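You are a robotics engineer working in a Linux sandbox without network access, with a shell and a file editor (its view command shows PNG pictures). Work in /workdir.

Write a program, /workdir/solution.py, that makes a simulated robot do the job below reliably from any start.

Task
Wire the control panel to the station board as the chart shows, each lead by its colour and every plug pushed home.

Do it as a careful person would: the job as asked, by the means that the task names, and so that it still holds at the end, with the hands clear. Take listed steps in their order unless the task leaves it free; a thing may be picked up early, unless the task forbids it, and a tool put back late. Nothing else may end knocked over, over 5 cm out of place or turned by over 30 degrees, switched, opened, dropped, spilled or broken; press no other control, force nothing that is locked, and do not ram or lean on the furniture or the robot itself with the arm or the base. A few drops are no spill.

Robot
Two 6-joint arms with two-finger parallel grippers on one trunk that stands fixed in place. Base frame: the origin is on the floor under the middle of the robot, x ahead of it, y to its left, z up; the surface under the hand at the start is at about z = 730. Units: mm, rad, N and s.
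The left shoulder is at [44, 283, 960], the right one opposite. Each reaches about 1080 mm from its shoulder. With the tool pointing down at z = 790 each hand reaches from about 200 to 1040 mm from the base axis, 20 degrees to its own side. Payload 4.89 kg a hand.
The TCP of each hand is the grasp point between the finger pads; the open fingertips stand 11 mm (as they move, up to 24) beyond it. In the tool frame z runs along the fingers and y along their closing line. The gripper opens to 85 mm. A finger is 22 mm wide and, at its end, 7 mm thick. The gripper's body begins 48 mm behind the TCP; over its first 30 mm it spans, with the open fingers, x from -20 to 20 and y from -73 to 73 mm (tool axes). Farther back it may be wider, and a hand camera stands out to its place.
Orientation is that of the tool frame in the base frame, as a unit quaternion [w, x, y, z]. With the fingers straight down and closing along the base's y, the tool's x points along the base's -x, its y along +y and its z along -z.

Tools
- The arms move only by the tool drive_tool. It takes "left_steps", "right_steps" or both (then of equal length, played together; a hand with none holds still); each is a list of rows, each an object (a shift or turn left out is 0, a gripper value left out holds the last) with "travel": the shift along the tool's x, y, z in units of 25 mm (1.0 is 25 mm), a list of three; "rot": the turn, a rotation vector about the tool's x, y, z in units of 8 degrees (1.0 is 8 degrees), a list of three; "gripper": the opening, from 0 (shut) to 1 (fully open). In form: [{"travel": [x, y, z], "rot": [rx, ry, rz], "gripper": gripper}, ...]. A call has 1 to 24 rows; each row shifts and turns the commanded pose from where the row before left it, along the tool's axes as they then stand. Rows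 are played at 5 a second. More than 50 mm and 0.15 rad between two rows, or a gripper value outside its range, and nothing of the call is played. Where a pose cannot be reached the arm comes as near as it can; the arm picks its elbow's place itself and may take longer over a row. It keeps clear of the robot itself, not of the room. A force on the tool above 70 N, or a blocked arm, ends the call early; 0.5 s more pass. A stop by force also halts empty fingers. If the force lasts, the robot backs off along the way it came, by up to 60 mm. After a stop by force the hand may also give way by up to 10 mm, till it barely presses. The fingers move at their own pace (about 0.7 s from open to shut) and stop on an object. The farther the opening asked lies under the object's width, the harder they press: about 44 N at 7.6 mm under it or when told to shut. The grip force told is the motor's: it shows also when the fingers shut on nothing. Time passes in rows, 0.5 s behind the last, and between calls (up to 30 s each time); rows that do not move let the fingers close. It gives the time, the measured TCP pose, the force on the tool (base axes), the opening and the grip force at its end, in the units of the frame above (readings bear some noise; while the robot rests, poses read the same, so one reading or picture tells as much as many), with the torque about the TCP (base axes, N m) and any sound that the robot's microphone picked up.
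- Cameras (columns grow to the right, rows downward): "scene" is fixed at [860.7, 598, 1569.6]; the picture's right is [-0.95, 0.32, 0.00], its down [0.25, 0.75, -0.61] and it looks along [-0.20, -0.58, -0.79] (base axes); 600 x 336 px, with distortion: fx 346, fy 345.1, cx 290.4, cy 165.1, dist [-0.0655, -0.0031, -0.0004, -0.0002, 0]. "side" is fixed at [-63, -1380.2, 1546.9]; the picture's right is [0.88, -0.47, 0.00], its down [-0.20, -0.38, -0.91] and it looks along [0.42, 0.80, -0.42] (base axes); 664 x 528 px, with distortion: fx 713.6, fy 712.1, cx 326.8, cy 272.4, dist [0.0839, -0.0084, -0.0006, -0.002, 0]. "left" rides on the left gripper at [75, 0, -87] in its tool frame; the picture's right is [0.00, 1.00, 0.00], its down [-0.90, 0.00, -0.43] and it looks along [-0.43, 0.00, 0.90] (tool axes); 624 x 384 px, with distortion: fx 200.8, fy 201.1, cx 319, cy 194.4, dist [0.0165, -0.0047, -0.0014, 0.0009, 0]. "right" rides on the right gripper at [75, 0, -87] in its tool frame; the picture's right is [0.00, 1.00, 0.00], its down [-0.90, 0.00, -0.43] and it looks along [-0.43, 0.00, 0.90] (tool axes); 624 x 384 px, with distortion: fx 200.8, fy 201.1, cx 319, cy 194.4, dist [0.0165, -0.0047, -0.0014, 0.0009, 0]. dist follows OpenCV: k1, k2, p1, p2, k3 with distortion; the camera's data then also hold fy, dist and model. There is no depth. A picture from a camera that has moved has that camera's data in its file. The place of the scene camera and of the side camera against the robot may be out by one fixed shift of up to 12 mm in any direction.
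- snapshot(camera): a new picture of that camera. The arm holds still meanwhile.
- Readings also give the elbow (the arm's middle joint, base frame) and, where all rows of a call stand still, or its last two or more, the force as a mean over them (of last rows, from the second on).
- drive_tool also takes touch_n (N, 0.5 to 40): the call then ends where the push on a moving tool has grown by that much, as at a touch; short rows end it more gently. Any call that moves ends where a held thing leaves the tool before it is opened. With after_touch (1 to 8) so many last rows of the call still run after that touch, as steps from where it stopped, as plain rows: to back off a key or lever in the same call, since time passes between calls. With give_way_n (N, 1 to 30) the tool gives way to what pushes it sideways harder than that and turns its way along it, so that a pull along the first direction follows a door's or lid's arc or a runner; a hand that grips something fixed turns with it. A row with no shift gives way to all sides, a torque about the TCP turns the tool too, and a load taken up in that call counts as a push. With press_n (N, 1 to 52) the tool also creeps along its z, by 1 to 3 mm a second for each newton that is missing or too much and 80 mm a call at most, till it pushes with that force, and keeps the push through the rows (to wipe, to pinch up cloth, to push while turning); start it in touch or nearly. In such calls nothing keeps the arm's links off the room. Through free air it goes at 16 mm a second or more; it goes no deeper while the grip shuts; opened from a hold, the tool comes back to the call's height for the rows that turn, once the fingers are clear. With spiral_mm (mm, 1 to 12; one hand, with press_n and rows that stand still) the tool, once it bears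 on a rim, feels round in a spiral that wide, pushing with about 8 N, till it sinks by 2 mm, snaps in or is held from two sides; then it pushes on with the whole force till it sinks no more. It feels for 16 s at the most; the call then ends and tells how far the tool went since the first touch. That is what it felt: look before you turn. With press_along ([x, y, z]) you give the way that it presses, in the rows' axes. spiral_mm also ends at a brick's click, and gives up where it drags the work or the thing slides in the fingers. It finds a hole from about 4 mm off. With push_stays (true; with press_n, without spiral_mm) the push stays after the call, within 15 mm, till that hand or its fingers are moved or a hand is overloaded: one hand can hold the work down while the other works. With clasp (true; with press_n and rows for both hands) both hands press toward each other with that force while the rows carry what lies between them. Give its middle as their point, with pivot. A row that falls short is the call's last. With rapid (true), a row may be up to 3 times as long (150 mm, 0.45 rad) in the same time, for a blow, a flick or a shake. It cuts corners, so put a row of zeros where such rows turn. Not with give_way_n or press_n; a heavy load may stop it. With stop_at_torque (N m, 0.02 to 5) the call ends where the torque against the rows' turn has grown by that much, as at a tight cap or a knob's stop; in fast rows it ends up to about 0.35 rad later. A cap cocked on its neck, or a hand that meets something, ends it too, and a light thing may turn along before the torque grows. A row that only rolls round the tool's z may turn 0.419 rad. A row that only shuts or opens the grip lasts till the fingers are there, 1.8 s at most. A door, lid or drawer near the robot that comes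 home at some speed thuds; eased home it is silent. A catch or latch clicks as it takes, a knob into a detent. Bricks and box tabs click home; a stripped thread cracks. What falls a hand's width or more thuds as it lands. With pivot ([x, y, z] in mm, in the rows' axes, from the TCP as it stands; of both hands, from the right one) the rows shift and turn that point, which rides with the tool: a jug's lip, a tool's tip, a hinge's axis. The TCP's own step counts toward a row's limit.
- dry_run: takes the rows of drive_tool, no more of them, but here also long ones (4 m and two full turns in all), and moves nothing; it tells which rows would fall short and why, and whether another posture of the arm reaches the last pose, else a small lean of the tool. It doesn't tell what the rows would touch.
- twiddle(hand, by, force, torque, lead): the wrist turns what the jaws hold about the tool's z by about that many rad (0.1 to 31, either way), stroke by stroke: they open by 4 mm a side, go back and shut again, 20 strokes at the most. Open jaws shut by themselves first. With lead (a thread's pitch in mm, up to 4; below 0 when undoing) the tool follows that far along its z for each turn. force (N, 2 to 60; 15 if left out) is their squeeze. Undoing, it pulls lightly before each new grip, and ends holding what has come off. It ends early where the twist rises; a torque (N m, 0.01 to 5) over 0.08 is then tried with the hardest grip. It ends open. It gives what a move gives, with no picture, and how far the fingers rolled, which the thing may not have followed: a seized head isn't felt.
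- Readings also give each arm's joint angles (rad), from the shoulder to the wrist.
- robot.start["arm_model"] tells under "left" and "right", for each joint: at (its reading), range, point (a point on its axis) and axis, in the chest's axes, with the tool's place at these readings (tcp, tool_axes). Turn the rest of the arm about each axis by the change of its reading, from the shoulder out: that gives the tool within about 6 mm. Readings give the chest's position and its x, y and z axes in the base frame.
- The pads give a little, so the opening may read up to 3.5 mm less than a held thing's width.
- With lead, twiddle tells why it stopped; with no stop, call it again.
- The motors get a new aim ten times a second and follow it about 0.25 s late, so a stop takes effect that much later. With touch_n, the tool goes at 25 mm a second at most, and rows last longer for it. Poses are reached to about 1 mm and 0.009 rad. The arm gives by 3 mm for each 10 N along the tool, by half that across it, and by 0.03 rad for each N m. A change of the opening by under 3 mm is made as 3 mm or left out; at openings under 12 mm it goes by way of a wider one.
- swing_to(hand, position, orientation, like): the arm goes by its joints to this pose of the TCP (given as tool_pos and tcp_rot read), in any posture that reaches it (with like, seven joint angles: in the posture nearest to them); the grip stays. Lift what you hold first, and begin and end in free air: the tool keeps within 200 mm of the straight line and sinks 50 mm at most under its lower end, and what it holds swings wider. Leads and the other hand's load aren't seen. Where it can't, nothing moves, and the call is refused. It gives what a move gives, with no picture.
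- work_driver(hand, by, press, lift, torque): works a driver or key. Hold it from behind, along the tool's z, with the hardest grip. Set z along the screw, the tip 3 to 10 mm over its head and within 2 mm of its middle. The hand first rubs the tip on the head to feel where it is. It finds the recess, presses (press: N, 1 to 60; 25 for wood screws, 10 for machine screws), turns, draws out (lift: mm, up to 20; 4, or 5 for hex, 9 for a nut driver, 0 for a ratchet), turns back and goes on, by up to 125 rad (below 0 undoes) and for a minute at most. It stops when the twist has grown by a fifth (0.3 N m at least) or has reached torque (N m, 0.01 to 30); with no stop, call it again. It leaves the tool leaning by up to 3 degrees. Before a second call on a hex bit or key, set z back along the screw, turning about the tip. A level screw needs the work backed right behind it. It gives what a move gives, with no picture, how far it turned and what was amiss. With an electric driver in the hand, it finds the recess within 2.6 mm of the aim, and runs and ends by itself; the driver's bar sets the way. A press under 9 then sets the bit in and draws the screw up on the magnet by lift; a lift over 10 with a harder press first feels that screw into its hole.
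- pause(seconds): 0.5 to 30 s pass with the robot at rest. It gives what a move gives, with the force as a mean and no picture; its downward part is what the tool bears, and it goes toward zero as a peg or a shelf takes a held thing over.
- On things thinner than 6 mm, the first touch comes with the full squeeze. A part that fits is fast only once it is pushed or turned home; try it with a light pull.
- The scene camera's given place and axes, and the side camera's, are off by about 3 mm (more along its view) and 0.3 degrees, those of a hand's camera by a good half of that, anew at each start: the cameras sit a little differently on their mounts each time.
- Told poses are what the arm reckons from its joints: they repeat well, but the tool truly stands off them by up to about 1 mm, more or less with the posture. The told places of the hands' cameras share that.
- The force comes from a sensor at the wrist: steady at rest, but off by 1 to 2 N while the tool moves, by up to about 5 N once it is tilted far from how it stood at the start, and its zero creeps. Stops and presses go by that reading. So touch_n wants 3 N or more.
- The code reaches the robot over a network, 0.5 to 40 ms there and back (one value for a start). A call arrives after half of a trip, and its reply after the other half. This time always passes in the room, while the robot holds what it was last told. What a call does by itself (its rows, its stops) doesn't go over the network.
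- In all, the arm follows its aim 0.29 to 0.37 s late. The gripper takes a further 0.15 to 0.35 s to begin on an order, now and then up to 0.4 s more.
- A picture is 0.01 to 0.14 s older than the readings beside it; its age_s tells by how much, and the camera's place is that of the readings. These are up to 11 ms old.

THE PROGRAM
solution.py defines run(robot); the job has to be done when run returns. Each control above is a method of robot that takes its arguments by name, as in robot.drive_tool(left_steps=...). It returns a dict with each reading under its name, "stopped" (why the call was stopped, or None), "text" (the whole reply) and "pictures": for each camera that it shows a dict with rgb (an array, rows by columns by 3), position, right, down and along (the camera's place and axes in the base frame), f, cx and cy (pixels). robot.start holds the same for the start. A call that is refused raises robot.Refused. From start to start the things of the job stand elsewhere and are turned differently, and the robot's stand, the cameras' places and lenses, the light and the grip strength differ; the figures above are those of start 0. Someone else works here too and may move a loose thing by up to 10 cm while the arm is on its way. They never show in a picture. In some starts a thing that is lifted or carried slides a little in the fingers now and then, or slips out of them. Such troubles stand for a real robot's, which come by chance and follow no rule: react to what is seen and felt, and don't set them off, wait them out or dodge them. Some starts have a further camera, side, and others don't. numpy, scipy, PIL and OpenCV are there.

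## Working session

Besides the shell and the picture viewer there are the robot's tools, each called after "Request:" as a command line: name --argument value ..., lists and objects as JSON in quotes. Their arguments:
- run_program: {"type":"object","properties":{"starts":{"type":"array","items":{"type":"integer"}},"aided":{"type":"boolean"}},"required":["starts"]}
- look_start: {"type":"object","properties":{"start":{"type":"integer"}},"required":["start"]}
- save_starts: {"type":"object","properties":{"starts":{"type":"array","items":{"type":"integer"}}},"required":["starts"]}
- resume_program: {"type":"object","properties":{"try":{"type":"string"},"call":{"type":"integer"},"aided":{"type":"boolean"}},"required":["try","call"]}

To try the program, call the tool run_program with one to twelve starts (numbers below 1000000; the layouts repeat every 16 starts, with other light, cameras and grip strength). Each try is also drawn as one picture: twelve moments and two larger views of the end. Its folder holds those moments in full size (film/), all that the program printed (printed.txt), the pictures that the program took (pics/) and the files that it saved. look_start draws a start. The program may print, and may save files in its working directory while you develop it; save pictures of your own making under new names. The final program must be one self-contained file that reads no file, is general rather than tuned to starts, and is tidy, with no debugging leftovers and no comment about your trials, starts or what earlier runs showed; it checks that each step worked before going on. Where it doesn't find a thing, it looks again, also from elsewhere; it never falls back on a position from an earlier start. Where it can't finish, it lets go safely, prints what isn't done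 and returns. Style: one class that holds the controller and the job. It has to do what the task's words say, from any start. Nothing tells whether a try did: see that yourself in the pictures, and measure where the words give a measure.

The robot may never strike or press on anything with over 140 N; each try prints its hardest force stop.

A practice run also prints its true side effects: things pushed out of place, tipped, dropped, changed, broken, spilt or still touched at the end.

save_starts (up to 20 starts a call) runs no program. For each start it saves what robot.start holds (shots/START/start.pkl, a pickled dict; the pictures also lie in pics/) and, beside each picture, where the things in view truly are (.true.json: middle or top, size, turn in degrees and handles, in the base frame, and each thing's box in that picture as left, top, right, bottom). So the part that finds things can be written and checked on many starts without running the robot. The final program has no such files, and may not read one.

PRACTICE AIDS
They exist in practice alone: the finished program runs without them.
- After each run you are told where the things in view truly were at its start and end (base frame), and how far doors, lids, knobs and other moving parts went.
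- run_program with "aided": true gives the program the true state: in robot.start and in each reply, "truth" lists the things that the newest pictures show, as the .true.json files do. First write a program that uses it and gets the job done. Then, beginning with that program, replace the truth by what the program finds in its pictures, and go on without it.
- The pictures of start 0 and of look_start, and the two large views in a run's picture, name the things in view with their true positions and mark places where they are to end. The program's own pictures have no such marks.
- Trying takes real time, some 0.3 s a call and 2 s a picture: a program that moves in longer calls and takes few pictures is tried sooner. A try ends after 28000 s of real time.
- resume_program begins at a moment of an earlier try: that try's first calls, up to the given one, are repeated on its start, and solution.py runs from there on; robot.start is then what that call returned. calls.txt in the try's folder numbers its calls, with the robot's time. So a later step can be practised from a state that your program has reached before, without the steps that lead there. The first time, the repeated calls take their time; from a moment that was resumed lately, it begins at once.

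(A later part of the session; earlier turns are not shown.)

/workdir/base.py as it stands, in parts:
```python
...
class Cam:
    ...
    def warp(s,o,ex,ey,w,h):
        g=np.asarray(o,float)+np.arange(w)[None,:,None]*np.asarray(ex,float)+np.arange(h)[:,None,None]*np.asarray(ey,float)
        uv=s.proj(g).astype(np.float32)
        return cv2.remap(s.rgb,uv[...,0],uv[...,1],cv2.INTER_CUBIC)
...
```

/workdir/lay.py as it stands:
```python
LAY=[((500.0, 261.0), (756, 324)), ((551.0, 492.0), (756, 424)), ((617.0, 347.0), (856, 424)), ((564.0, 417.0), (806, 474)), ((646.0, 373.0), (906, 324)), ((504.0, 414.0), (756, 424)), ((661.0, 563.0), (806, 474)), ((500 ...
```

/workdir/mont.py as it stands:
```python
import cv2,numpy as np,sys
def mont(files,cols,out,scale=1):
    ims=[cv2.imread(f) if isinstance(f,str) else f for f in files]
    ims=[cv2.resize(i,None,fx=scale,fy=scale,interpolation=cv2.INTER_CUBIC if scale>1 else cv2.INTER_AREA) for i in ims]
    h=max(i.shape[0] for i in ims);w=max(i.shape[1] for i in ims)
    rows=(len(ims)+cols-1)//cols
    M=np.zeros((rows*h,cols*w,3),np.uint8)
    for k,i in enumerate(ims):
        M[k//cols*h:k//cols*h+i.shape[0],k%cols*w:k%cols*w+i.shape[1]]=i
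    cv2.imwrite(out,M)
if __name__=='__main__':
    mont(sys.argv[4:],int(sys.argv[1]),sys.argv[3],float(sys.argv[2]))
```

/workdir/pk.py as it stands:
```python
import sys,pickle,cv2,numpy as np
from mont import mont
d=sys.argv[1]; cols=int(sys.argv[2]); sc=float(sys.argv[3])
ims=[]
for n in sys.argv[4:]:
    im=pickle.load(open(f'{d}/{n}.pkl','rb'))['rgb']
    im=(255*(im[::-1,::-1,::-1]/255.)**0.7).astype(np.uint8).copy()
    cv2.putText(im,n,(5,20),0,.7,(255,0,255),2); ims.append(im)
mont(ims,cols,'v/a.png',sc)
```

Request:
run_program --starts '[0]' --aided true

```text
start 0: the program ran to its end; ended at 176 s after 62 calls; force stops 0; side effects: none; picture: runs/008_start0/film.png
truly, at the start (base frame, mm): red lead middle [698.0, 93.0, 733.0]; red plug middle [653.0, 388.0, 737.0], turned -57.0 degrees; red plug middle [728.0, -202.0, 737.0], turned -23.0 degrees; black lead middle [518.0, -40.0, 733.0]; black plug middle [500.0, 261.0, 737.0], turned -33.0 degrees; black plug middle [533.0, -341.0, 737.0], turned -124.0 degrees; blue lead middle [702.0, 12.0, 733.0]; blue plug middle [693.0, 310.0, 737.0], turned -78.0 degrees; blue plug middle [714.0, -287.0, 737.0], turned -67.0 degrees; green lead middle [629.0, -73.0, 733.0]; green plug middle [670.0, 224.0, 737.0], turned -50.0 degrees; green plug middle [602.0, -372.0, 737.0], turned -86.0 degrees; yellow lead middle [658.0, 16.0, 733.0]; yellow plug middle [621.0, 311.0, 737.0], turned 36.0 degrees; yellow plug middle [651.0, -284.0, 737.0], turned -179.0 degrees
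truly, at the end (base frame, mm): red lead middle [695.0, 92.0, 733.0]; red plug middle [653.0, 388.0, 737.0], turned 18.0 degrees; red plug middle [728.0, -204.0, 737.0], turned -80.0 degrees; black lead middle [518.0, -40.0, 733.0]; black plug middle [500.0, 261.0, 737.0], turned -33.0 degrees; black plug middle [533.0, -341.0, 737.0], turned -124.0 degrees; blue lead middle [694.0, -16.0, 738.0]; blue plug middle [738.0, 201.0, 761.0], turned 165.0 degrees; blue plug middle [715.0, -308.0, 737.0], turned -166.0 degrees; green lead middle [629.0, -73.0, 733.0]; green plug middle [670.0, 225.0, 737.0], turned -45.0 degrees; green plug middle [602.0, -372.0, 737.0], turned -59.0 degrees; yellow lead middle [658.0, 16.0, 733.0]; yellow plug middle [621.0, 311.0, 737.0], turned -42.0 degrees; yellow plug middle [651.0, -284.0, 737.0], turned -123.0 degrees
7, -0.8] [-0.08, 0.06, -0.02] 14.1 ['the left tool went since the first touch: [8.3, 0.0, 1.8]', 'heard: snap', 'stopped in row 2 (left hand): it sank and bears again, or is held from two sides; the commanded pose is now the measured one']
out 62.2 [722.1, 200.0, 781.4] [1.1, 0.7, -0.2] [-0.06, 0.15, 0.0] 14.1 ['heard: pop']
('spiral', 10, 0) 72.3 [737.0, 200.4, 781.3] [-0.5, -0.5, 0.1] [-0.01, 0.21, 0.06] 14.1 ['the left tool went since the first touch: [9.2, 0.5, 3.6]', 'heard: snap', 'stopped in row 2 (left hand): it sank and bears again, or is held from two sides; the commanded pose is now the measured one']
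out 73.7 [721.0, 200.5, 781.0] [1.2, 0.6, 0.2] [-0.06, 0.17, -0.01] 14.1 ['heard: pop']
('spiral', 15, 0) 92.5 [728.4, 201.6, 777.7] [-8.4, -2.4, -1.7] [-0.05, 0.37, -0.14] 14.1 ['the left tool went since the first touch: [2.2, 1.9, 2.6]']
out 93.9 [716.0, 202.8, 780.2] [0.5, 0.1, 0.0] [0.01, 0.08, 0.01] 14.1 []
('spiral', 20, 0) 112.6 [725.3, 202.1, 774.1] [-5.4, -8.2, -2.3] [-0.1, 0.39, -0.25] 14.1 ['the left tool went since the first touch: [1.3, 1.9, 1.4]']
out 114.1 [711.8, 205.6, 775.5] [1.8, 0.8, -1.2] [-0.08, 0.19, -0.01] 14.1 []
('spiral', -8, 0) 131.1 [739.5, 199.6, 789.4] [-1.8, 1.6, 0.3] [-0.18, -0.07, 0.02] 14.1 ['the left tool went since the first touch: [4.6, -0.2, 2.7]', 'stopped in row 2 (left hand): it sank and bears again, or is held from two sides; the commanded pose is now the measured one']
out 132.6 [723.9, 199.3, 788.6] [0.5, 0.8, 0.3] [-0.07, 0.03, 0.02] 14.1 []
('spiral', 0, 8) 148.3 [736.7, 196.8, 786.1] [-1.3, 0.5, -0.3] [-0.1, -0.03, -0.04] 14.1 ['the left tool went since the first touch: [4.8, 0.5, 3.4]', 'stopped in row 2 (left hand): it sank and bears again, or is held from two sides; the commanded pose is now the measured one']
out 149.8 [721.3, 196.4, 786.3] [1.0, 0.7, -0.5] [-0.04, 0.15, 0.0] 14.1 []
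('spiral', 0, 15) 159.4 [735.1, 193.3, 785.1] [-3.1, 0.6, 3.3] [-0.06, -0.01, -0.03] 14.1 ['the left tool went since the first touch: [3.2, 0.1, 2.5]', 'stopped in row 2 (left hand): it sank and bears again, or is held from two sides; the commanded pose is now the measured one']
out 160.9 [719.6, 193.1, 784.6] [0.7, 0.5, -0.1] [-0.04, 0.11, 0.0] 14.1 []
spiral 168.6 [737.8, 200.1, 785.8] [-1.4, -0.3, -1.1] [-0.06, -0.04, 0.0] 14.1 ['the left tool went since the first touch: [6.1, 0.3, 2.8]', 'stopped in row 2 (left hand): it sank and bears again, or is held from two sides; the commanded pose is now the measured one']
```

```bash
cd /workdir; head -12 runs/008_start0/printed.txt; python3 pk.py runs/008_start0 2 1.3 a b
```

```text
22 90 0 tip [711.4 130.2 737.5] 22.4 [-2.0, 0.4, -0.2]
14 90 0 tip [714.  130.1 736.9] 14.4 [-0.2, 0.9, 0.6]
22 90 10 tip [727.8 130.  740.4] 22.4 [1.0, 1.0, 0.1]
22 90 20 tip [736.9 129.8 743.5] 22.4 [0.0, 0.2, -1.1]
22 90 30 tip [739.5 130.2 745.7] 22.4 [0.3, -0.2, -1.4]
22 45 0 tip [715.9 129.8 737. ] 22.4 [-0.1, 0.0, -0.6]
22 0 0 tip [741.1 130.6 737.1] 22.4 [-1.4, 1.0, 0.2]
('spiral', 5, 0) 60.8 [738.0, 199.6, 781.7] [-1.6, 0.7, -0.8] [-0.08, 0.06, -0.02] 14.1 ['the left tool went since the first touch: [8.3, 0.0, 1.8]', 'heard: snap', 'stopped in row 2 (left hand): it sank and bears again, or is held from two sides; the commanded pose is now the measured one']
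out 62.2 [722.1, 200.0, 781.4] [1.1, 0.7, -0.2] [-0.06, 0.15, 0.0] 14.1 ['heard: pop']
('spiral', 10, 0) 72.3 [737.0, 200.4, 781.3] [-0.5, -0.5, 0.1] [-0.01, 0.21, 0.06] 14.1 ['the left tool went since the first touch: [9.2, 0.5, 3.6]', 'heard: snap', 'stopped in row 2 (left hand): it sank and bears again, or is held from two sides; the commanded pose is now the measured one']
out 73.7 [721.0, 200.5, 781.0] [1.2, 0.6, 0.2] [-0.06, 0.17, -0.01] 14.1 ['heard: pop']
('spiral', 15, 0) 92.5 [728.4, 201.6, 777.7] [-8.4, -2.4, -1.7] [-0.05, 0.37, -0.14] 14.1 ['the left tool went since the first touch: [2.2, 1.9, 2.6]']
```

View /workdir/v/a.png

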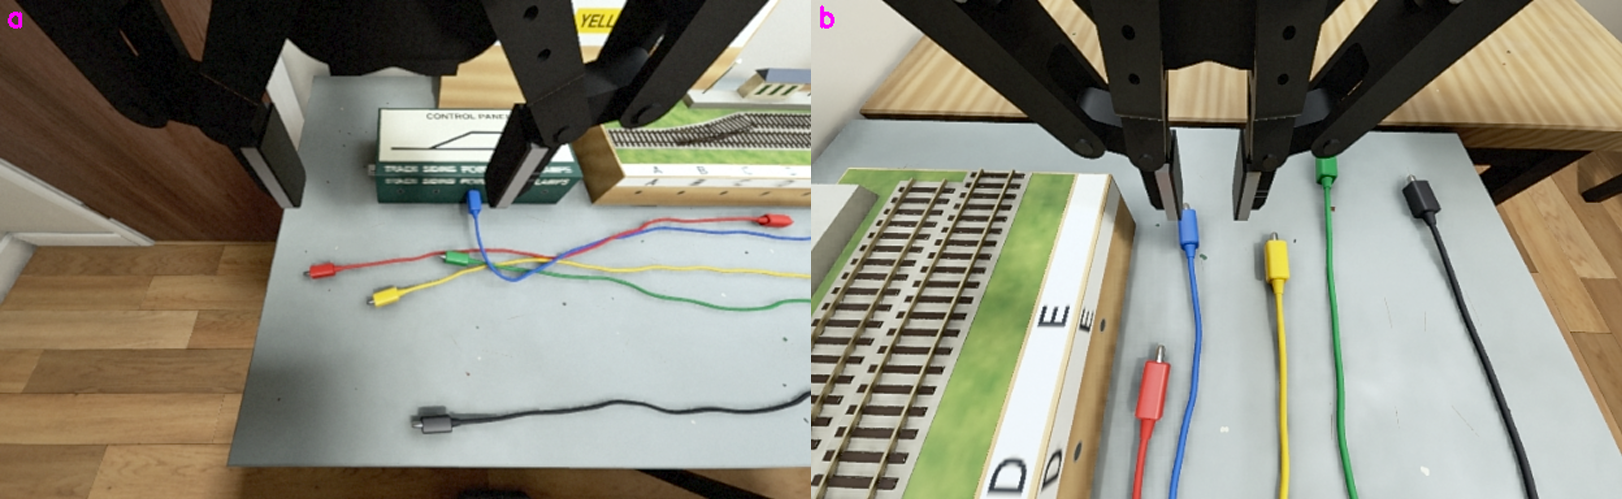

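```bash
cd /workdir
python3 - <<'E'
from base import *
import glob
from mont import mont
D=sorted(glob.glob('runs/00[67]_start*'))
L=lambda d,n:Cam(pickle.load(open(f'{d}/{n}.pkl','rb')))
ims=[];ims2=[]
for d in D:
    fx,py,tr=pickle.load(open(d+'/truth.pkl','rb'))
    c=L(d,'ov'); ims.append(c.warp([fx+250,py+200,730],[0,-2,0],[-2,0,0],520,300)[...,::-1])
    a=L(d,'pan_lo').warp([fx-1,py+10,800],[0,-.6,0],[0,0,-.6],450,130); b=L(d,'brd_lo').warp([fx-1,py-295,800],[0,-.6,0],[0,0,-.6],500,130)
    ims2.append(np.hstack([a,b])[...,::-1])
mont(ims,3,'v/a.png');mont(ims2,2,'v/b.png')
E
```

```text
(no output)
```

View /workdir/v/a.png

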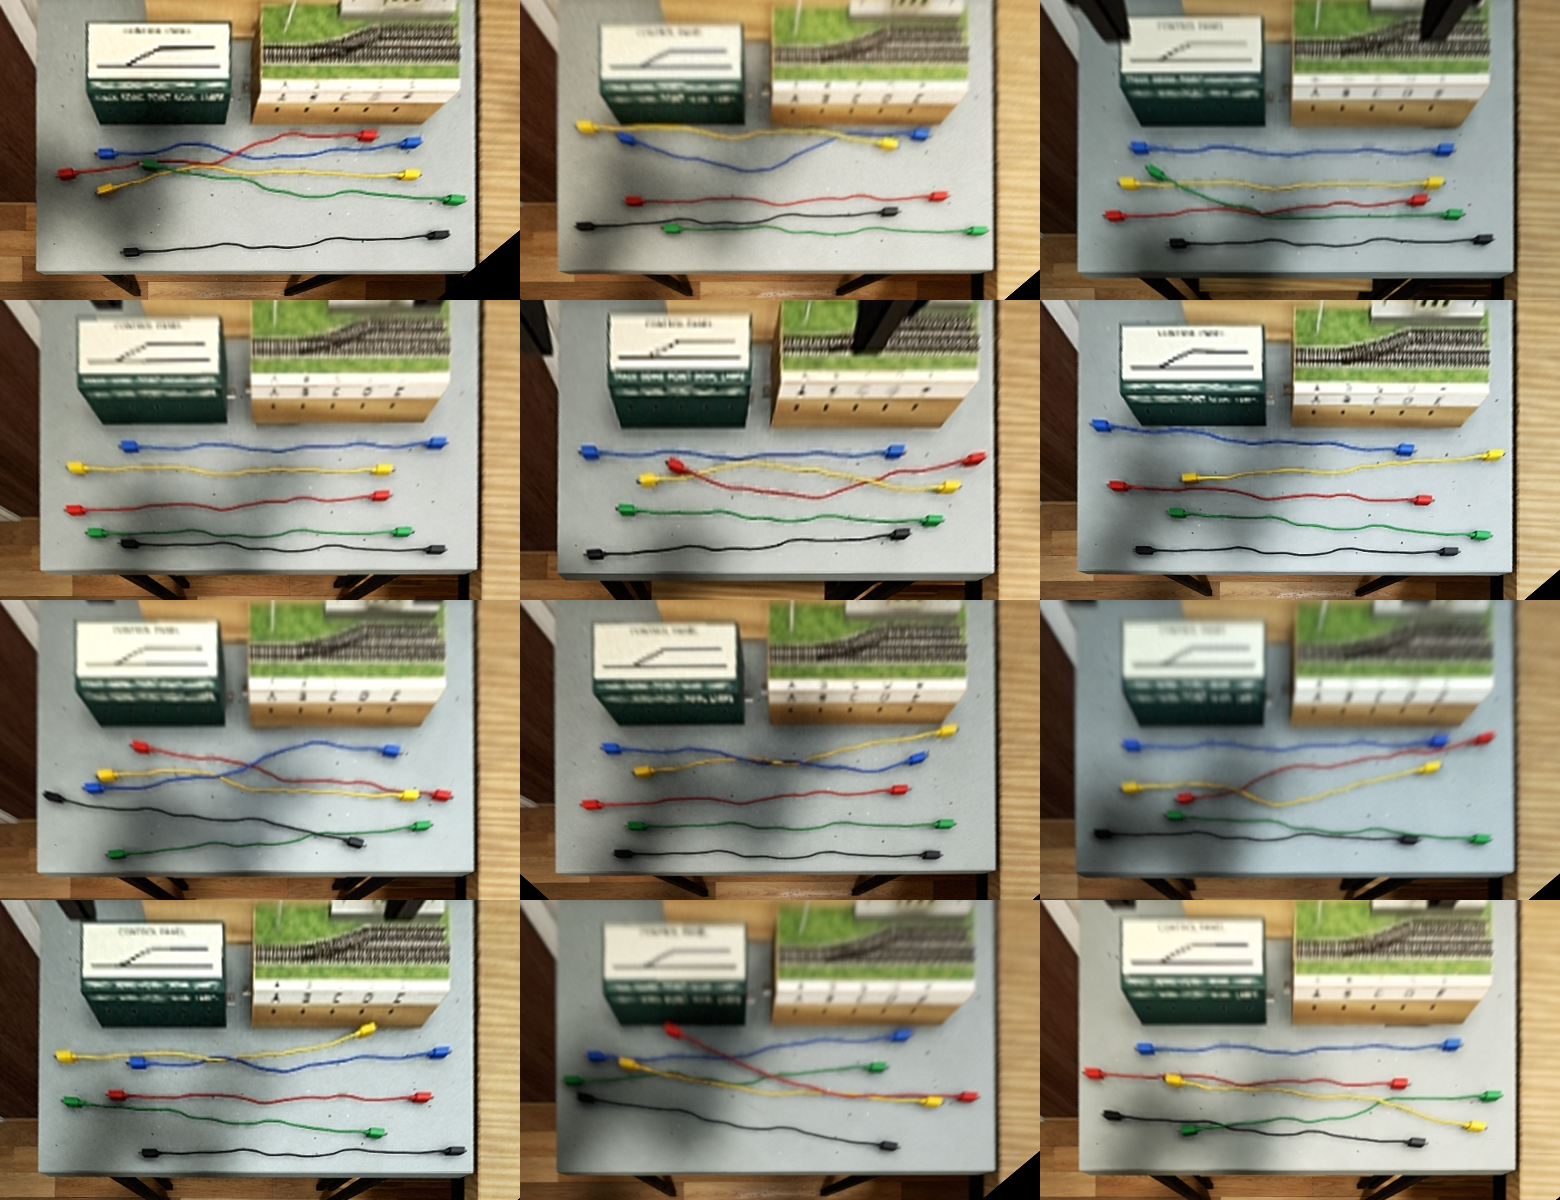

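View /workdir/v/b.png

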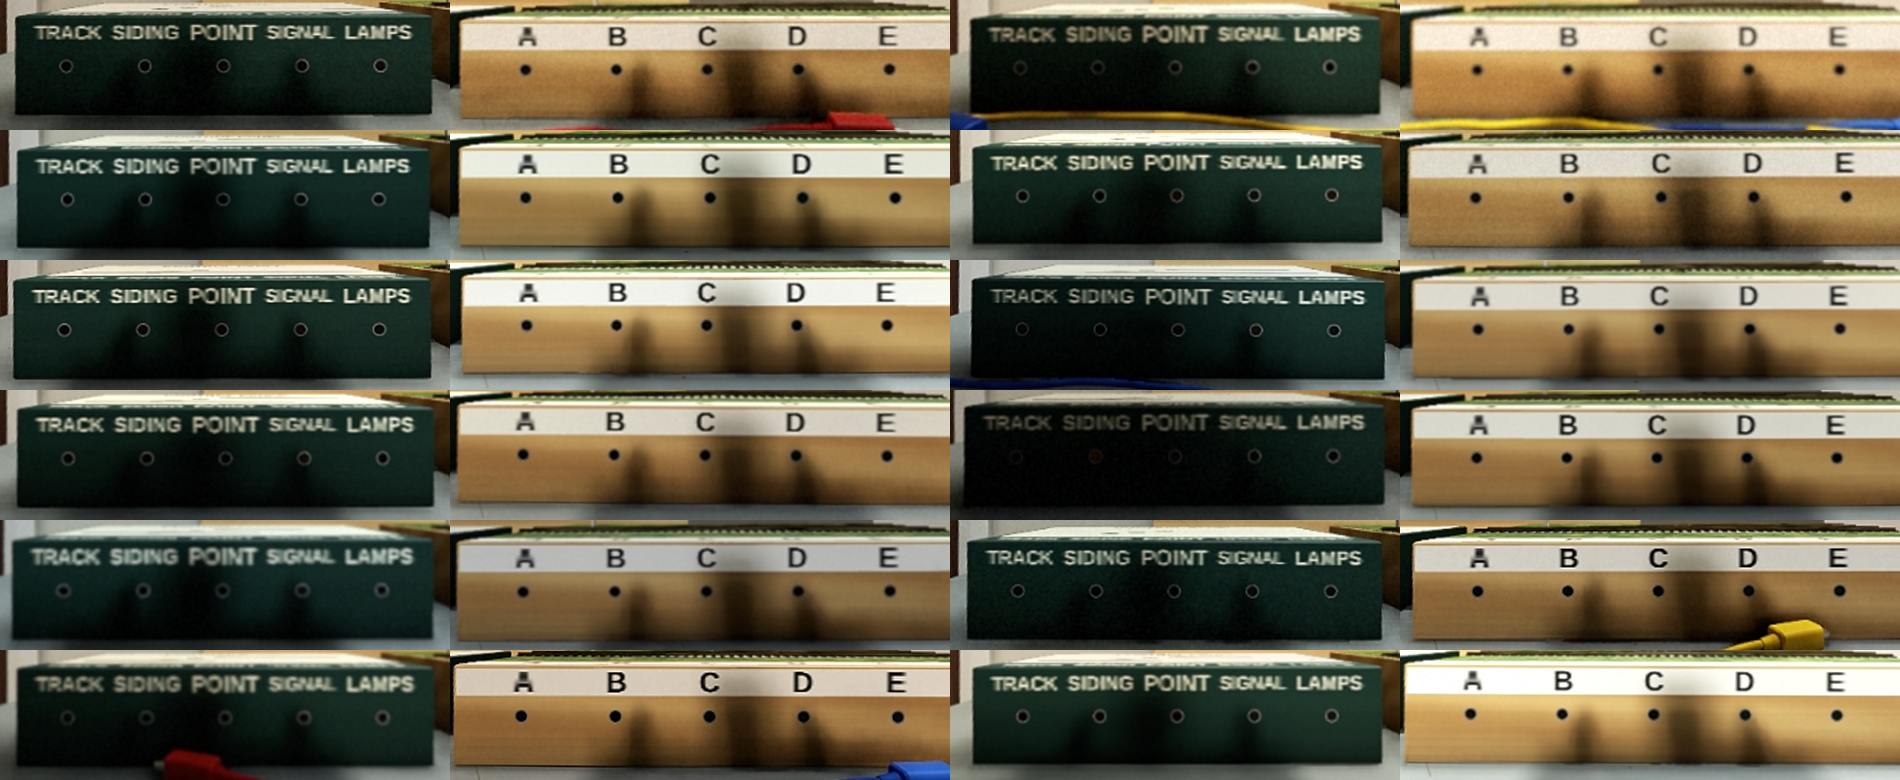

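```bash
cd /workdir && ls && cat base.py && cat t6.py && cat lay.py mont.py pk.py pz.py
```

```text
base.py
lay.py
mont.py
pics
pk.py
pz.py
runs
shots
solution.py
start0
t1.py
t2.py
t3.py
t4.py
t5.py
t6.py
v
import numpy as np, cv2, pickle
from scipy.spatial.transform import Rotation as Rot

def R_of(q): return Rot.from_quat([q[1],q[2],q[3],q[0]]).as_matrix()
def tool_R(yaw=0.0, lean=0.0):
    # yaw: heading (deg) in which the camera looks; lean: deg that the fingers point forward of straight down
    R0=np.array([[-1,0,0],[0,1,0],[0,0,-1.]])
    return Rot.from_euler('z',yaw,degrees=True).as_matrix()@Rot.from_euler('y',-lean,degrees=True).as_matrix()@R0
class Cam:
    def __init__(s,d):
        s.d=d; s.rgb=d.get('rgb'); s.p=np.array(d['position'],float)
        M=np.array([d['right'],d['down'],d['along']],float)
        u,_,vt=np.linalg.svd(M); s.R=u@vt
        s.K=np.array([[d['f'],0,d['cx']],[0,d.get('fy',d['f']),d['cy']],[0,0,1.]])
        s.dist=np.array(d.get('dist',[0]*5),float)
    def proj(s,P):
        P=np.asarray(P,float); c=(P-s.p)@s.R.T
        x=c[...,0]/c[...,2]; y=c[...,1]/c[...,2]; r2=x*x+y*y
        k1,k2,p1,p2,k3=s.dist
        f=1+r2*(k1+r2*(k2+r2*k3))
        xd=x*f+2*p1*x*y+p2*(r2+2*x*x); yd=y*f+p1*(r2+2*y*y)+2*p2*x*y
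        return np.stack([s.K[0,0]*xd+s.K[0,2],s.K[1,1]*yd+s.K[1,2]],-1)
    def ray(s,uv):
        uv=np.asarray(uv,float); n=cv2.undistortPoints(uv.reshape(-1,1,2),s.K,s.dist).reshape(-1,2)
        return (np.c_[n,np.ones(len(n))]@s.R).reshape(uv.shape[:-1]+(3,))
    def hit(s,uv,p0,n):
        r=s.ray(uv); t=((np.asarray(p0)-s.p)@np.asarray(n))/(r@np.asarray(n,float))
        return s.p+r*np.asarray(t)[...,None]
    def onz(s,uv,z): return s.hit(uv,[0,0,z],[0,0,1.])
    def warp(s,o,ex,ey,w,h):
        g=np.asarray(o,float)+np.arange(w)[None,:,None]*np.asarray(ex,float)+np.arange(h)[:,None,None]*np.asarray(ey,float)
        uv=s.proj(g).astype(np.float32)
        return cv2.remap(s.rgb,uv[...,0],uv[...,1],cv2.INTER_CUBIC)
class H:
    def __init__(s,robot):
        s.robot=robot; s.last=robot.start; s.n=0; s.log=[]
    def pose(s,h): return np.array(s.last[h+'_tool_pos'],float),R_of(s.last[h+'_tcp_rot'])
    def rows(s,h,p1,R1,step=40,turn=0.14,grip=None):
        p,R=s.pose(h); p1=np.array(p1,float)
        rv=Rot.from_matrix(R.T@R1).as_rotvec()
        n=int(max(1,np.ceil(np.linalg.norm(p1-p)/step),np.ceil(np.linalg.norm(rv)/turn)))
        out=[];d=(p1-p)/n
        for i in range(n):
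            row={'travel':list(map(float,R.T@d/25)),'rot':list(map(float,rv/n/np.radians(8)))}
            if grip is not None: row['gripper']=grip
            out.append(row); R=R@Rot.from_rotvec(rv/n).as_matrix()
        return out
    def drive(s,h,rows,**k):
        for i in range(0,len(rows),24):
            s.last=s.robot.drive_tool(**{h+'_steps':rows[i:i+24]},**k)
            if s.last['stopped']: break
        return s.last
    def move(s,h,p,R,step=40,grip=None,**k):
        r=s.drive(h,s.rows(h,p,R,step=step,grip=grip),**k)
        q,Q=s.pose(h)
        print('move',h,np.round(p,1),'err',np.round(q-p,1),np.round(np.degrees(Rot.from_matrix(Q@R.T).as_rotvec()),2),'F',r[h+'_force'],'w',r[h+'_width'],r[h+'_grip_force'],r['stopped'],list(r.get('pictures',{})),r['time_s'],r[h+'_joint angles'])
        return r
    def snap(s,c,name):
        r=s.robot.snapshot(camera=c)
        d=dict(r['pictures'][c]); d['read']={k:v for k,v in s.last.items() if k!='pictures'}
        pickle.dump(d,open(name+'.pkl','wb'))
        return Cam(d)
class G(H):
    def __init__(s,robot):
        H.__init__(s,robot); s.cmd={h:H.pose(s,h) for h in('left','right')}
    def pose(s,h): return s.cmd[h]
    def sync(s,h): s.cmd[h]=H.pose(s,h)
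    def go(s,h,p,R,step=40,grip=None,hold=0,**k):
        r=s.drive(h,s.rows(h,p,R,step=step,grip=grip)+[{}]*hold,**k)
        s.cmd[h]=(np.array(p,float),R)
        if r['stopped']: s.sync(h)
        return r
    def show(s,tag,h='left'):
        r=s.last; print(tag,r['time_s'],r[h+'_tool_pos'],r[h+'_force'],r[h+'_wrist_torque'],r[h+'_width'],[l for l in r['text'].split('\n') if not l.startswith(('left_','right_','chest','time','left joints','right joints'))])
def run(robot):
    h=G(robot)
    for w,yaw,roll in [(22,90,0),(14,90,0),(22,90,10),(22,90,20),(22,90,30),(22,45,0),(22,0,0)]:
        R=Rot.from_euler('y',-roll,degrees=True).as_matrix()@tool_R(yaw,0)
        low=(w/2+7)*np.sin(np.radians(roll))
        tip=np.array([695,130,737+low]); p=tip-R[:,2]*24.2
        h.go('left',p+[0,0,40],R,grip=w/85); h.go('left',p,R)
        h.go('left',p+[60,0,0],R,step=3,touch_n=4)
        p,R2=H.pose(h,'left'); print(w,yaw,roll,'tip',np.round(p+R[:,2]*24.2,1),h.last['left_width'],h.last['left_force'])
        h.go('left',p+[-20,0,30],R)
    h.go('left',[693,306,790],tool_R(89,0),grip=0.3)
    h.go('left',[693,306,759],tool_R(89,0))
    h.drive('left',[{'gripper':0}])
    h.go('left',[693,306,800],tool_R(89,0))
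    h.go('left',[700,200,800],tool_R(0,0))
    for lean,yaw in [(5,0),(10,0),(15,0),(20,0),(-8,0),(0,8),(0,15)]:
        R=tool_R(yaw,lean); p=np.array([752,200,761])-R@[-26,0,22]
        h.go('left',p,R)
        h.drive('left',[{}]*2,press_n=25,spiral_mm=6,press_along=list(R.T@[1,0,0])); h.show(('spiral',lean,yaw))
        h.sync('left'); p,_=h.pose('left')
        h.go('left',p+[-16,0,0],h.pose('left')[1],step=4); h.show('out')
        h.sync('left')
    R=tool_R(); h.go('left',[726,200,783],R)
    h.drive('left',[{}]*2,press_n=25,spiral_mm=6,press_along=[-1,0,0]); h.show('spiral')
    h.sync('left'); h.drive('left',[{'gripper':.3}]); p,_=h.pose('left'); h.go('left',p+[-5,0,50],R); h.go('left',[620,300,950],R,grip=1); h.snap('left','a')
    R=tool_R(-88,0)
    h.go('right',[700,-290,820],R,grip=.3); h.snap('right','b')
LAY=[((500.0, 261.0), (756, 324)), ((551.0, 492.0), (756, 424)), ((617.0, 347.0), (856, 424)), ((564.0, 417.0), (806, 474)), ((646.0, 373.0), (906, 324)), ((504.0, 414.0), (756, 424)), ((661.0, 563.0), (806, 474)), ((500.0, 462.0), (756, 474)), ((590.0, 444.0), (806, 374)), ((550.0, 325.0), (806, 424)), ((541.0, 371.0), (806, 374)), ((609.0, 440.0), (756, 374)), ((614.0, 368.0), (856, 324)), ((620.0, 480.0), (806, 424)), ((633.0, 420.0), (806, 374)), ((496.0, 388.0), (756, 374))]
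import cv2,numpy as np,sys
def mont(files,cols,out,scale=1):
    ims=[cv2.imread(f) if isinstance(f,str) else f for f in files]
    ims=[cv2.resize(i,None,fx=scale,fy=scale,interpolation=cv2.INTER_CUBIC if scale>1 else cv2.INTER_AREA) for i in ims]
    h=max(i.shape[0] for i in ims);w=max(i.shape[1] for i in ims)
    rows=(len(ims)+cols-1)//cols
    M=np.zeros((rows*h,cols*w,3),np.uint8)
    for k,i in enumerate(ims):
        M[k//cols*h:k//cols*h+i.shape[0],k%cols*w:k%cols*w+i.shape[1]]=i
    cv2.imwrite(out,M)
if __name__=='__main__':
    mont(sys.argv[4:],int(sys.argv[1]),sys.argv[3],float(sys.argv[2]))
import sys,pickle,cv2,numpy as np
from mont import mont
d=sys.argv[1]; cols=int(sys.argv[2]); sc=float(sys.argv[3])
ims=[]
for n in sys.argv[4:]:
    im=pickle.load(open(f'{d}/{n}.pkl','rb'))['rgb']
    im=(255*(im[::-1,::-1,::-1]/255.)**0.7).astype(np.uint8).copy()
    cv2.putText(im,n,(5,20),0,.7,(255,0,255),2); ims.append(im)
mont(ims,cols,'v/a.png',sc)
import sys,pickle,cv2,numpy as np
from mont import mont
d=sys.argv[1]; cols=int(sys.argv[2]); sc=float(sys.argv[3]); x0,y0,x1,y1=map(int,sys.argv[4].split(','))
ims=[]
for n in sys.argv[5:]:
    im=pickle.load(open(f'{d}/{n}.pkl','rb'))['rgb'][y0:y1,x0:x1]
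    im=(255*(im[::-1,::-1,::-1]/255.)**0.55).astype(np.uint8).copy()
    im=cv2.resize(im,None,fx=sc,fy=sc,interpolation=cv2.INTER_CUBIC)
    cv2.putText(im,n,(5,20),0,.7,(255,0,255),2); ims.append(im)
mont(ims,cols,'v/a.png',1)
```

```bash
cd /workdir && ls runs runs/006_start16 && python -c "
import pickle
print(pickle.load(open('runs/006_start16/truth.pkl','rb')))
d=pickle.load(open('runs/006_start16/ov.pkl','rb'));print({k:v for k,v in d.items() if k not in('rgb',)})
" && python pk.py runs/006_start16 3 1 ov chart pan_lo brd_lo half_l half_r hov_left0 hov_left1 hov_right0 && nproc
```

```text
runs:
002_start0
003_start0
004_start0
005_start0
006_start16
006_start17
006_start18
006_start19
006_start20
006_start21
006_start22
006_start23
007_start24
007_start25
007_start27
007_start29
008_start0

runs/006_start16:
brd_lo.pkl
calls.txt
chart.pkl
film
film.png
half_l.pkl
half_r.pkl
hov_left0.pkl
hov_left1.pkl
hov_right0.pkl
hov_right1.pkl
ov.pkl
pan_lo.pkl
pics
printed.txt
solution.py
truth.pkl
(756, 324, [{'name': 'red lead', 'centre': [698.0, 92.0, 733.0], 'corners': [[657.0, 367.0, 737.0], [729.0, -181.0, 737.0], [729.0, -181.0, 737.0], [657.0, 367.0, 737.0]], 'top_z': 737.0}, {'name': 'red plug', 'centre': [653.0, 388.0, 737.0], 'size': [14.0, 14.0, 46.0], 'yaw': -57.0, 'tilt': 90, 'foot_top_z': [730.0, 744.0]}, {'name': 'red plug', 'centre': [728.0, -202.0, 737.0], 'size': [14.0, 14.0, 46.0], 'yaw': -23.0, 'tilt': 90, 'foot_top_z': [730.0, 744.0]}, {'name': 'black lead', 'centre': [518.0, -40.0, 733.0], 'corners': [[501.0, 239.0, 737.0], [532.0, -320.0, 737.0], [532.0, -320.0, 737.0], [501.0, 239.0, 737.0]], 'top_z': 737.0}, {'name': 'black plug', 'centre': [500.0, 260.0, 737.0], 'size': [14.0, 14.0, 46.0], 'yaw': -33.0, 'tilt': 90, 'foot_top_z': [730.0, 744.0]},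 {'name': 'black plug', 'centre': [533.0, -341.0, 737.0], 'size': [14.0, 14.0, 46.0], 'yaw': -124.0, 'tilt': 90, 'foot_top_z': [730.0, 744.0]}, {'name': 'blue lead', 'centre': [702.0, 12.0, 733.0], 'corners': [[694.0, 289.0, 737.0], [712.0, -266.0, 737.0], [712.0, -266.0, 737.0], [694.0, 289.0, 737.0]], 'top_z': 737.0}, {'name': 'blue plug', 'centre': [693.0, 310.0, 737.0], 'size': [14.0, 14.0, 46.0], 'yaw': -78.0, 'tilt': 90, 'foot_top_z': [730.0, 744.0]}, {'name': 'blue plug', 'centre': [713.0, -287.0, 737.0], 'size': [14.0, 14.0, 46.0], 'yaw': -67.0, 'tilt': 90, 'foot_top_z': [730.0, 744.0]}, {'name': 'green lead', 'centre': [629.0, -73.0, 733.0], 'corners': [[604.0, -351.0, 737.0], [604.0, -351.0, 737.0], [667.0, 203.0, 737.0], [667.0, 203.0, 737.0]], 'top_z': 737.0}, {'name': 'green plug', 'centre': [670.0, 224.0, 737.0], 'size': [14.0, 14.0, 46.0], 'yaw': -50.0, 'tilt': 90, 'foot_top_z': [730.0, 744.0]}, {'name': 'green plug', 'centre': [602.0, -372.0, 737.0], 'size': [14.0, 14.0, 46.0], 'yaw': -86.0, 'tilt': 90, 'foot_top_z': [730.0, 744.0]}, {'name': 'yellow lead', 'centre': [658.0, 16.0, 733.0], 'corners': [[628.0, 291.0, 737.0], [651.0, -263.0, 737.0], [651.0, -263.0, 737.0], [628.0, 291.0, 737.0]], 'top_z': 737.0}, {'name': 'yellow plug', 'centre': [622.0, 311.0, 737.0], 'size': [14.0, 14.0, 46.0], 'yaw': 36.0, 'tilt': 90, 'foot_top_z': [730.0, 744.0]}, {'name': 'yellow plug', 'centre': [651.0, -285.0, 737.0], 'size': [14.0, 14.0, 46.0], 'yaw': -179.0, 'tilt': 90, 'foot_top_z': [730.0, 744.0]}])
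{'position': array([ 344.4,  150.2, 1146.7]), 'right': array([0.   , 1.   , 0.001]), 'down': array([ 0.637 , -0.0008,  0.7709]), 'along': array([ 7.709e-01,  6.000e-04, -6.370e-01]), 'f': 200.8, 'cx': 319.0, 'cy': 194.4, 'fy': 201.1, 'dist': array([ 0.0165, -0.0047, -0.0014,  0.0009,  0.    ]), 'model': 'radial', 'age_s': 0.123, 'read': {'stopped': None, 'text': "time_s: 3.5\nleft_tool_pos: [449.4, 149.9, 1100.1]\nleft_tcp_rot: [0.216, 0.0, 0.976, 0.001]\nleft_force: [-0.3, -1.2, -0.1]\nleft_wrist_torque: [0.15, -0.05, 0.05]\nleft_width: 85.3\nleft_grip_force: 0.1\nleft_joint angles: [0.408, -0.243, 0.0, 2.051, 2.213, 1.742, 0.374]\nleft_elbow: [-36.0, 453.8, 1372.9]\nright_tool_pos: [520.1, -430.2, 1080.1]\nright_tcp_rot: [0.0, 0.0, 1.0, 0.0]\nright_force: [0.3, 0.1, 0.1]\nright_wrist_torque: [-0.02, 0.05, -0.01]\nright_width: 85.3\nright_grip_force: 0.0\nright_joint angles: [-0.318, -0.112, 0.0, 1.836, 1.726, 1.571, -0.318]\nright_elbow: [17.0, -399.1, 1382.1]\nleft joints allow a turn about the tool's z of: [3.316, -2.618]\nchest position: [0.1, 0.1, 960.2]\nchest axes: [[1.0, 0.0, -0.0001], [0.0, 1.0, 0.0], [0.0001, 0.0, 1.0]]", 'time_s': 3.5, 'left_tool_pos': [449.4, 149.9, 1100.1], 'left_tcp_rot': [0.216, 0.0, 0.976, 0.001], 'left_force': [-0.3, -1.2, -0.1], 'left_wrist_torque': [0.15, -0.05, 0.05], 'left_width': 85.3, 'left_grip_force': 0.1, 'left_joint angles': [0.408, -0.243, 0.0, 2.051, 2.213, 1.742, 0.374], 'left_elbow': [-36.0, 453.8, 1372.9], 'right_tool_pos': [520.1, -430.2, 1080.1], 'right_tcp_rot': [0.0, 0.0, 1.0, 0.0], 'right_force': [0.3, 0.1, 0.1], 'right_wrist_torque': [-0.02, 0.05, -0.01], 'right_width': 85.3, 'right_grip_force': 0.0, 'right_joint angles': [-0.318, -0.112, 0.0, 1.836, 1.726, 1.571, -0.318], 'right_elbow': [17.0, -399.1, 1382.1], "left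 joints allow a turn about the tool's z of": [3.316, -2.618], 'chest position': [0.1, 0.1, 960.2], 'chest axes': [[1.0, 0.0, -0.0001], [0.0, 1.0, 0.0], [0.0001, 0.0, 1.0]], 'truth': [{'name': 'red lead', 'centre': [698.0, 92.0, 733.0], 'corners': [[657.0, 367.0, 737.0], [729.0, -181.0, 737.0], [729.0, -181.0, 737.0], [657.0, 367.0, 737.0]], 'top_z': 737.0}, {'name': 'red plug', 'centre': [653.0, 388.0, 737.0], 'size': [14.0, 14.0, 46.0], 'yaw': -57.0, 'tilt': 90, 'foot_top_z': [730.0, 744.0]}, {'name': 'red plug', 'centre': [728.0, -202.0, 737.0], 'size': [14.0, 14.0, 46.0], 'yaw': -23.0, 'tilt': 90, 'foot_top_z': [730.0, 744.0]}, {'name': 'black lead', 'centre': [518.0, -40.0, 733.0], 'corners': [[501.0, 239.0, 737.0], [532.0, -320.0, 737.0], [532.0, -320.0, 737.0], [501.0, 239.0, 737.0]], 'top_z': 737.0}, {'name': 'black plug', 'centre': [500.0, 260.0, 737.0], 'size': [14.0, 14.0, 46.0], 'yaw': -33.0, 'tilt': 90, 'foot_top_z': [730.0, 744.0]}, {'name': 'black plug', 'centre': [533.0, -341.0, 737.0], 'size': [14.0, 14.0, 46.0], 'yaw': -124.0, 'tilt': 90, 'foot_top_z': [730.0, 744.0]}, {'name': 'blue lead', 'centre': [702.0, 12.0, 733.0], 'corners': [[694.0, 289.0, 737.0], [712.0, -266.0, 737.0], [712.0, -266.0, 737.0], [694.0, 289.0, 737.0]], 'top_z': 737.0}, {'name': 'blue plug', 'centre': [693.0, 310.0, 737.0], 'size': [14.0, 14.0, 46.0], 'yaw': -78.0, 'tilt': 90, 'foot_top_z': [730.0, 744.0]}, {'name': 'blue plug', 'centre': [713.0, -287.0, 737.0], 'size': [14.0, 14.0, 46.0], 'yaw': -67.0, 'tilt': 90, 'foot_top_z': [730.0, 744.0]}, {'name': 'green lead', 'centre': [629.0, -73.0, 733.0], 'corners': [[604.0, -351.0, 737.0], [604.0, -351.0, 737.0], [667.0, 203.0, 737.0], [667.0, 203.0, 737.0]], 'top_z': 737.0}, {'name': 'green plug', 'centre': [670.0, 224.0, 737.0], 'size':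 [14.0, 14.0, 46.0], 'yaw': -50.0, 'tilt': 90, 'foot_top_z': [730.0, 744.0]}, {'name': 'green plug', 'centre': [602.0, -372.0, 737.0], 'size': [14.0, 14.0, 46.0], 'yaw': -86.0, 'tilt': 90, 'foot_top_z': [730.0, 744.0]}, {'name': 'yellow lead', 'centre': [658.0, 16.0, 733.0], 'corners': [[628.0, 291.0, 737.0], [651.0, -263.0, 737.0], [651.0, -263.0, 737.0], [628.0, 291.0, 737.0]], 'top_z': 737.0}, {'name': 'yellow plug', 'centre': [622.0, 311.0, 737.0], 'size': [14.0, 14.0, 46.0], 'yaw': 36.0, 'tilt': 90, 'foot_top_z': [730.0, 744.0]}, {'name': 'yellow plug', 'centre': [651.0, -285.0, 737.0], 'size': [14.0, 14.0, 46.0], 'yaw': -179.0, 'tilt': 90, 'foot_top_z': [730.0, 744.0]}]}}
2
```

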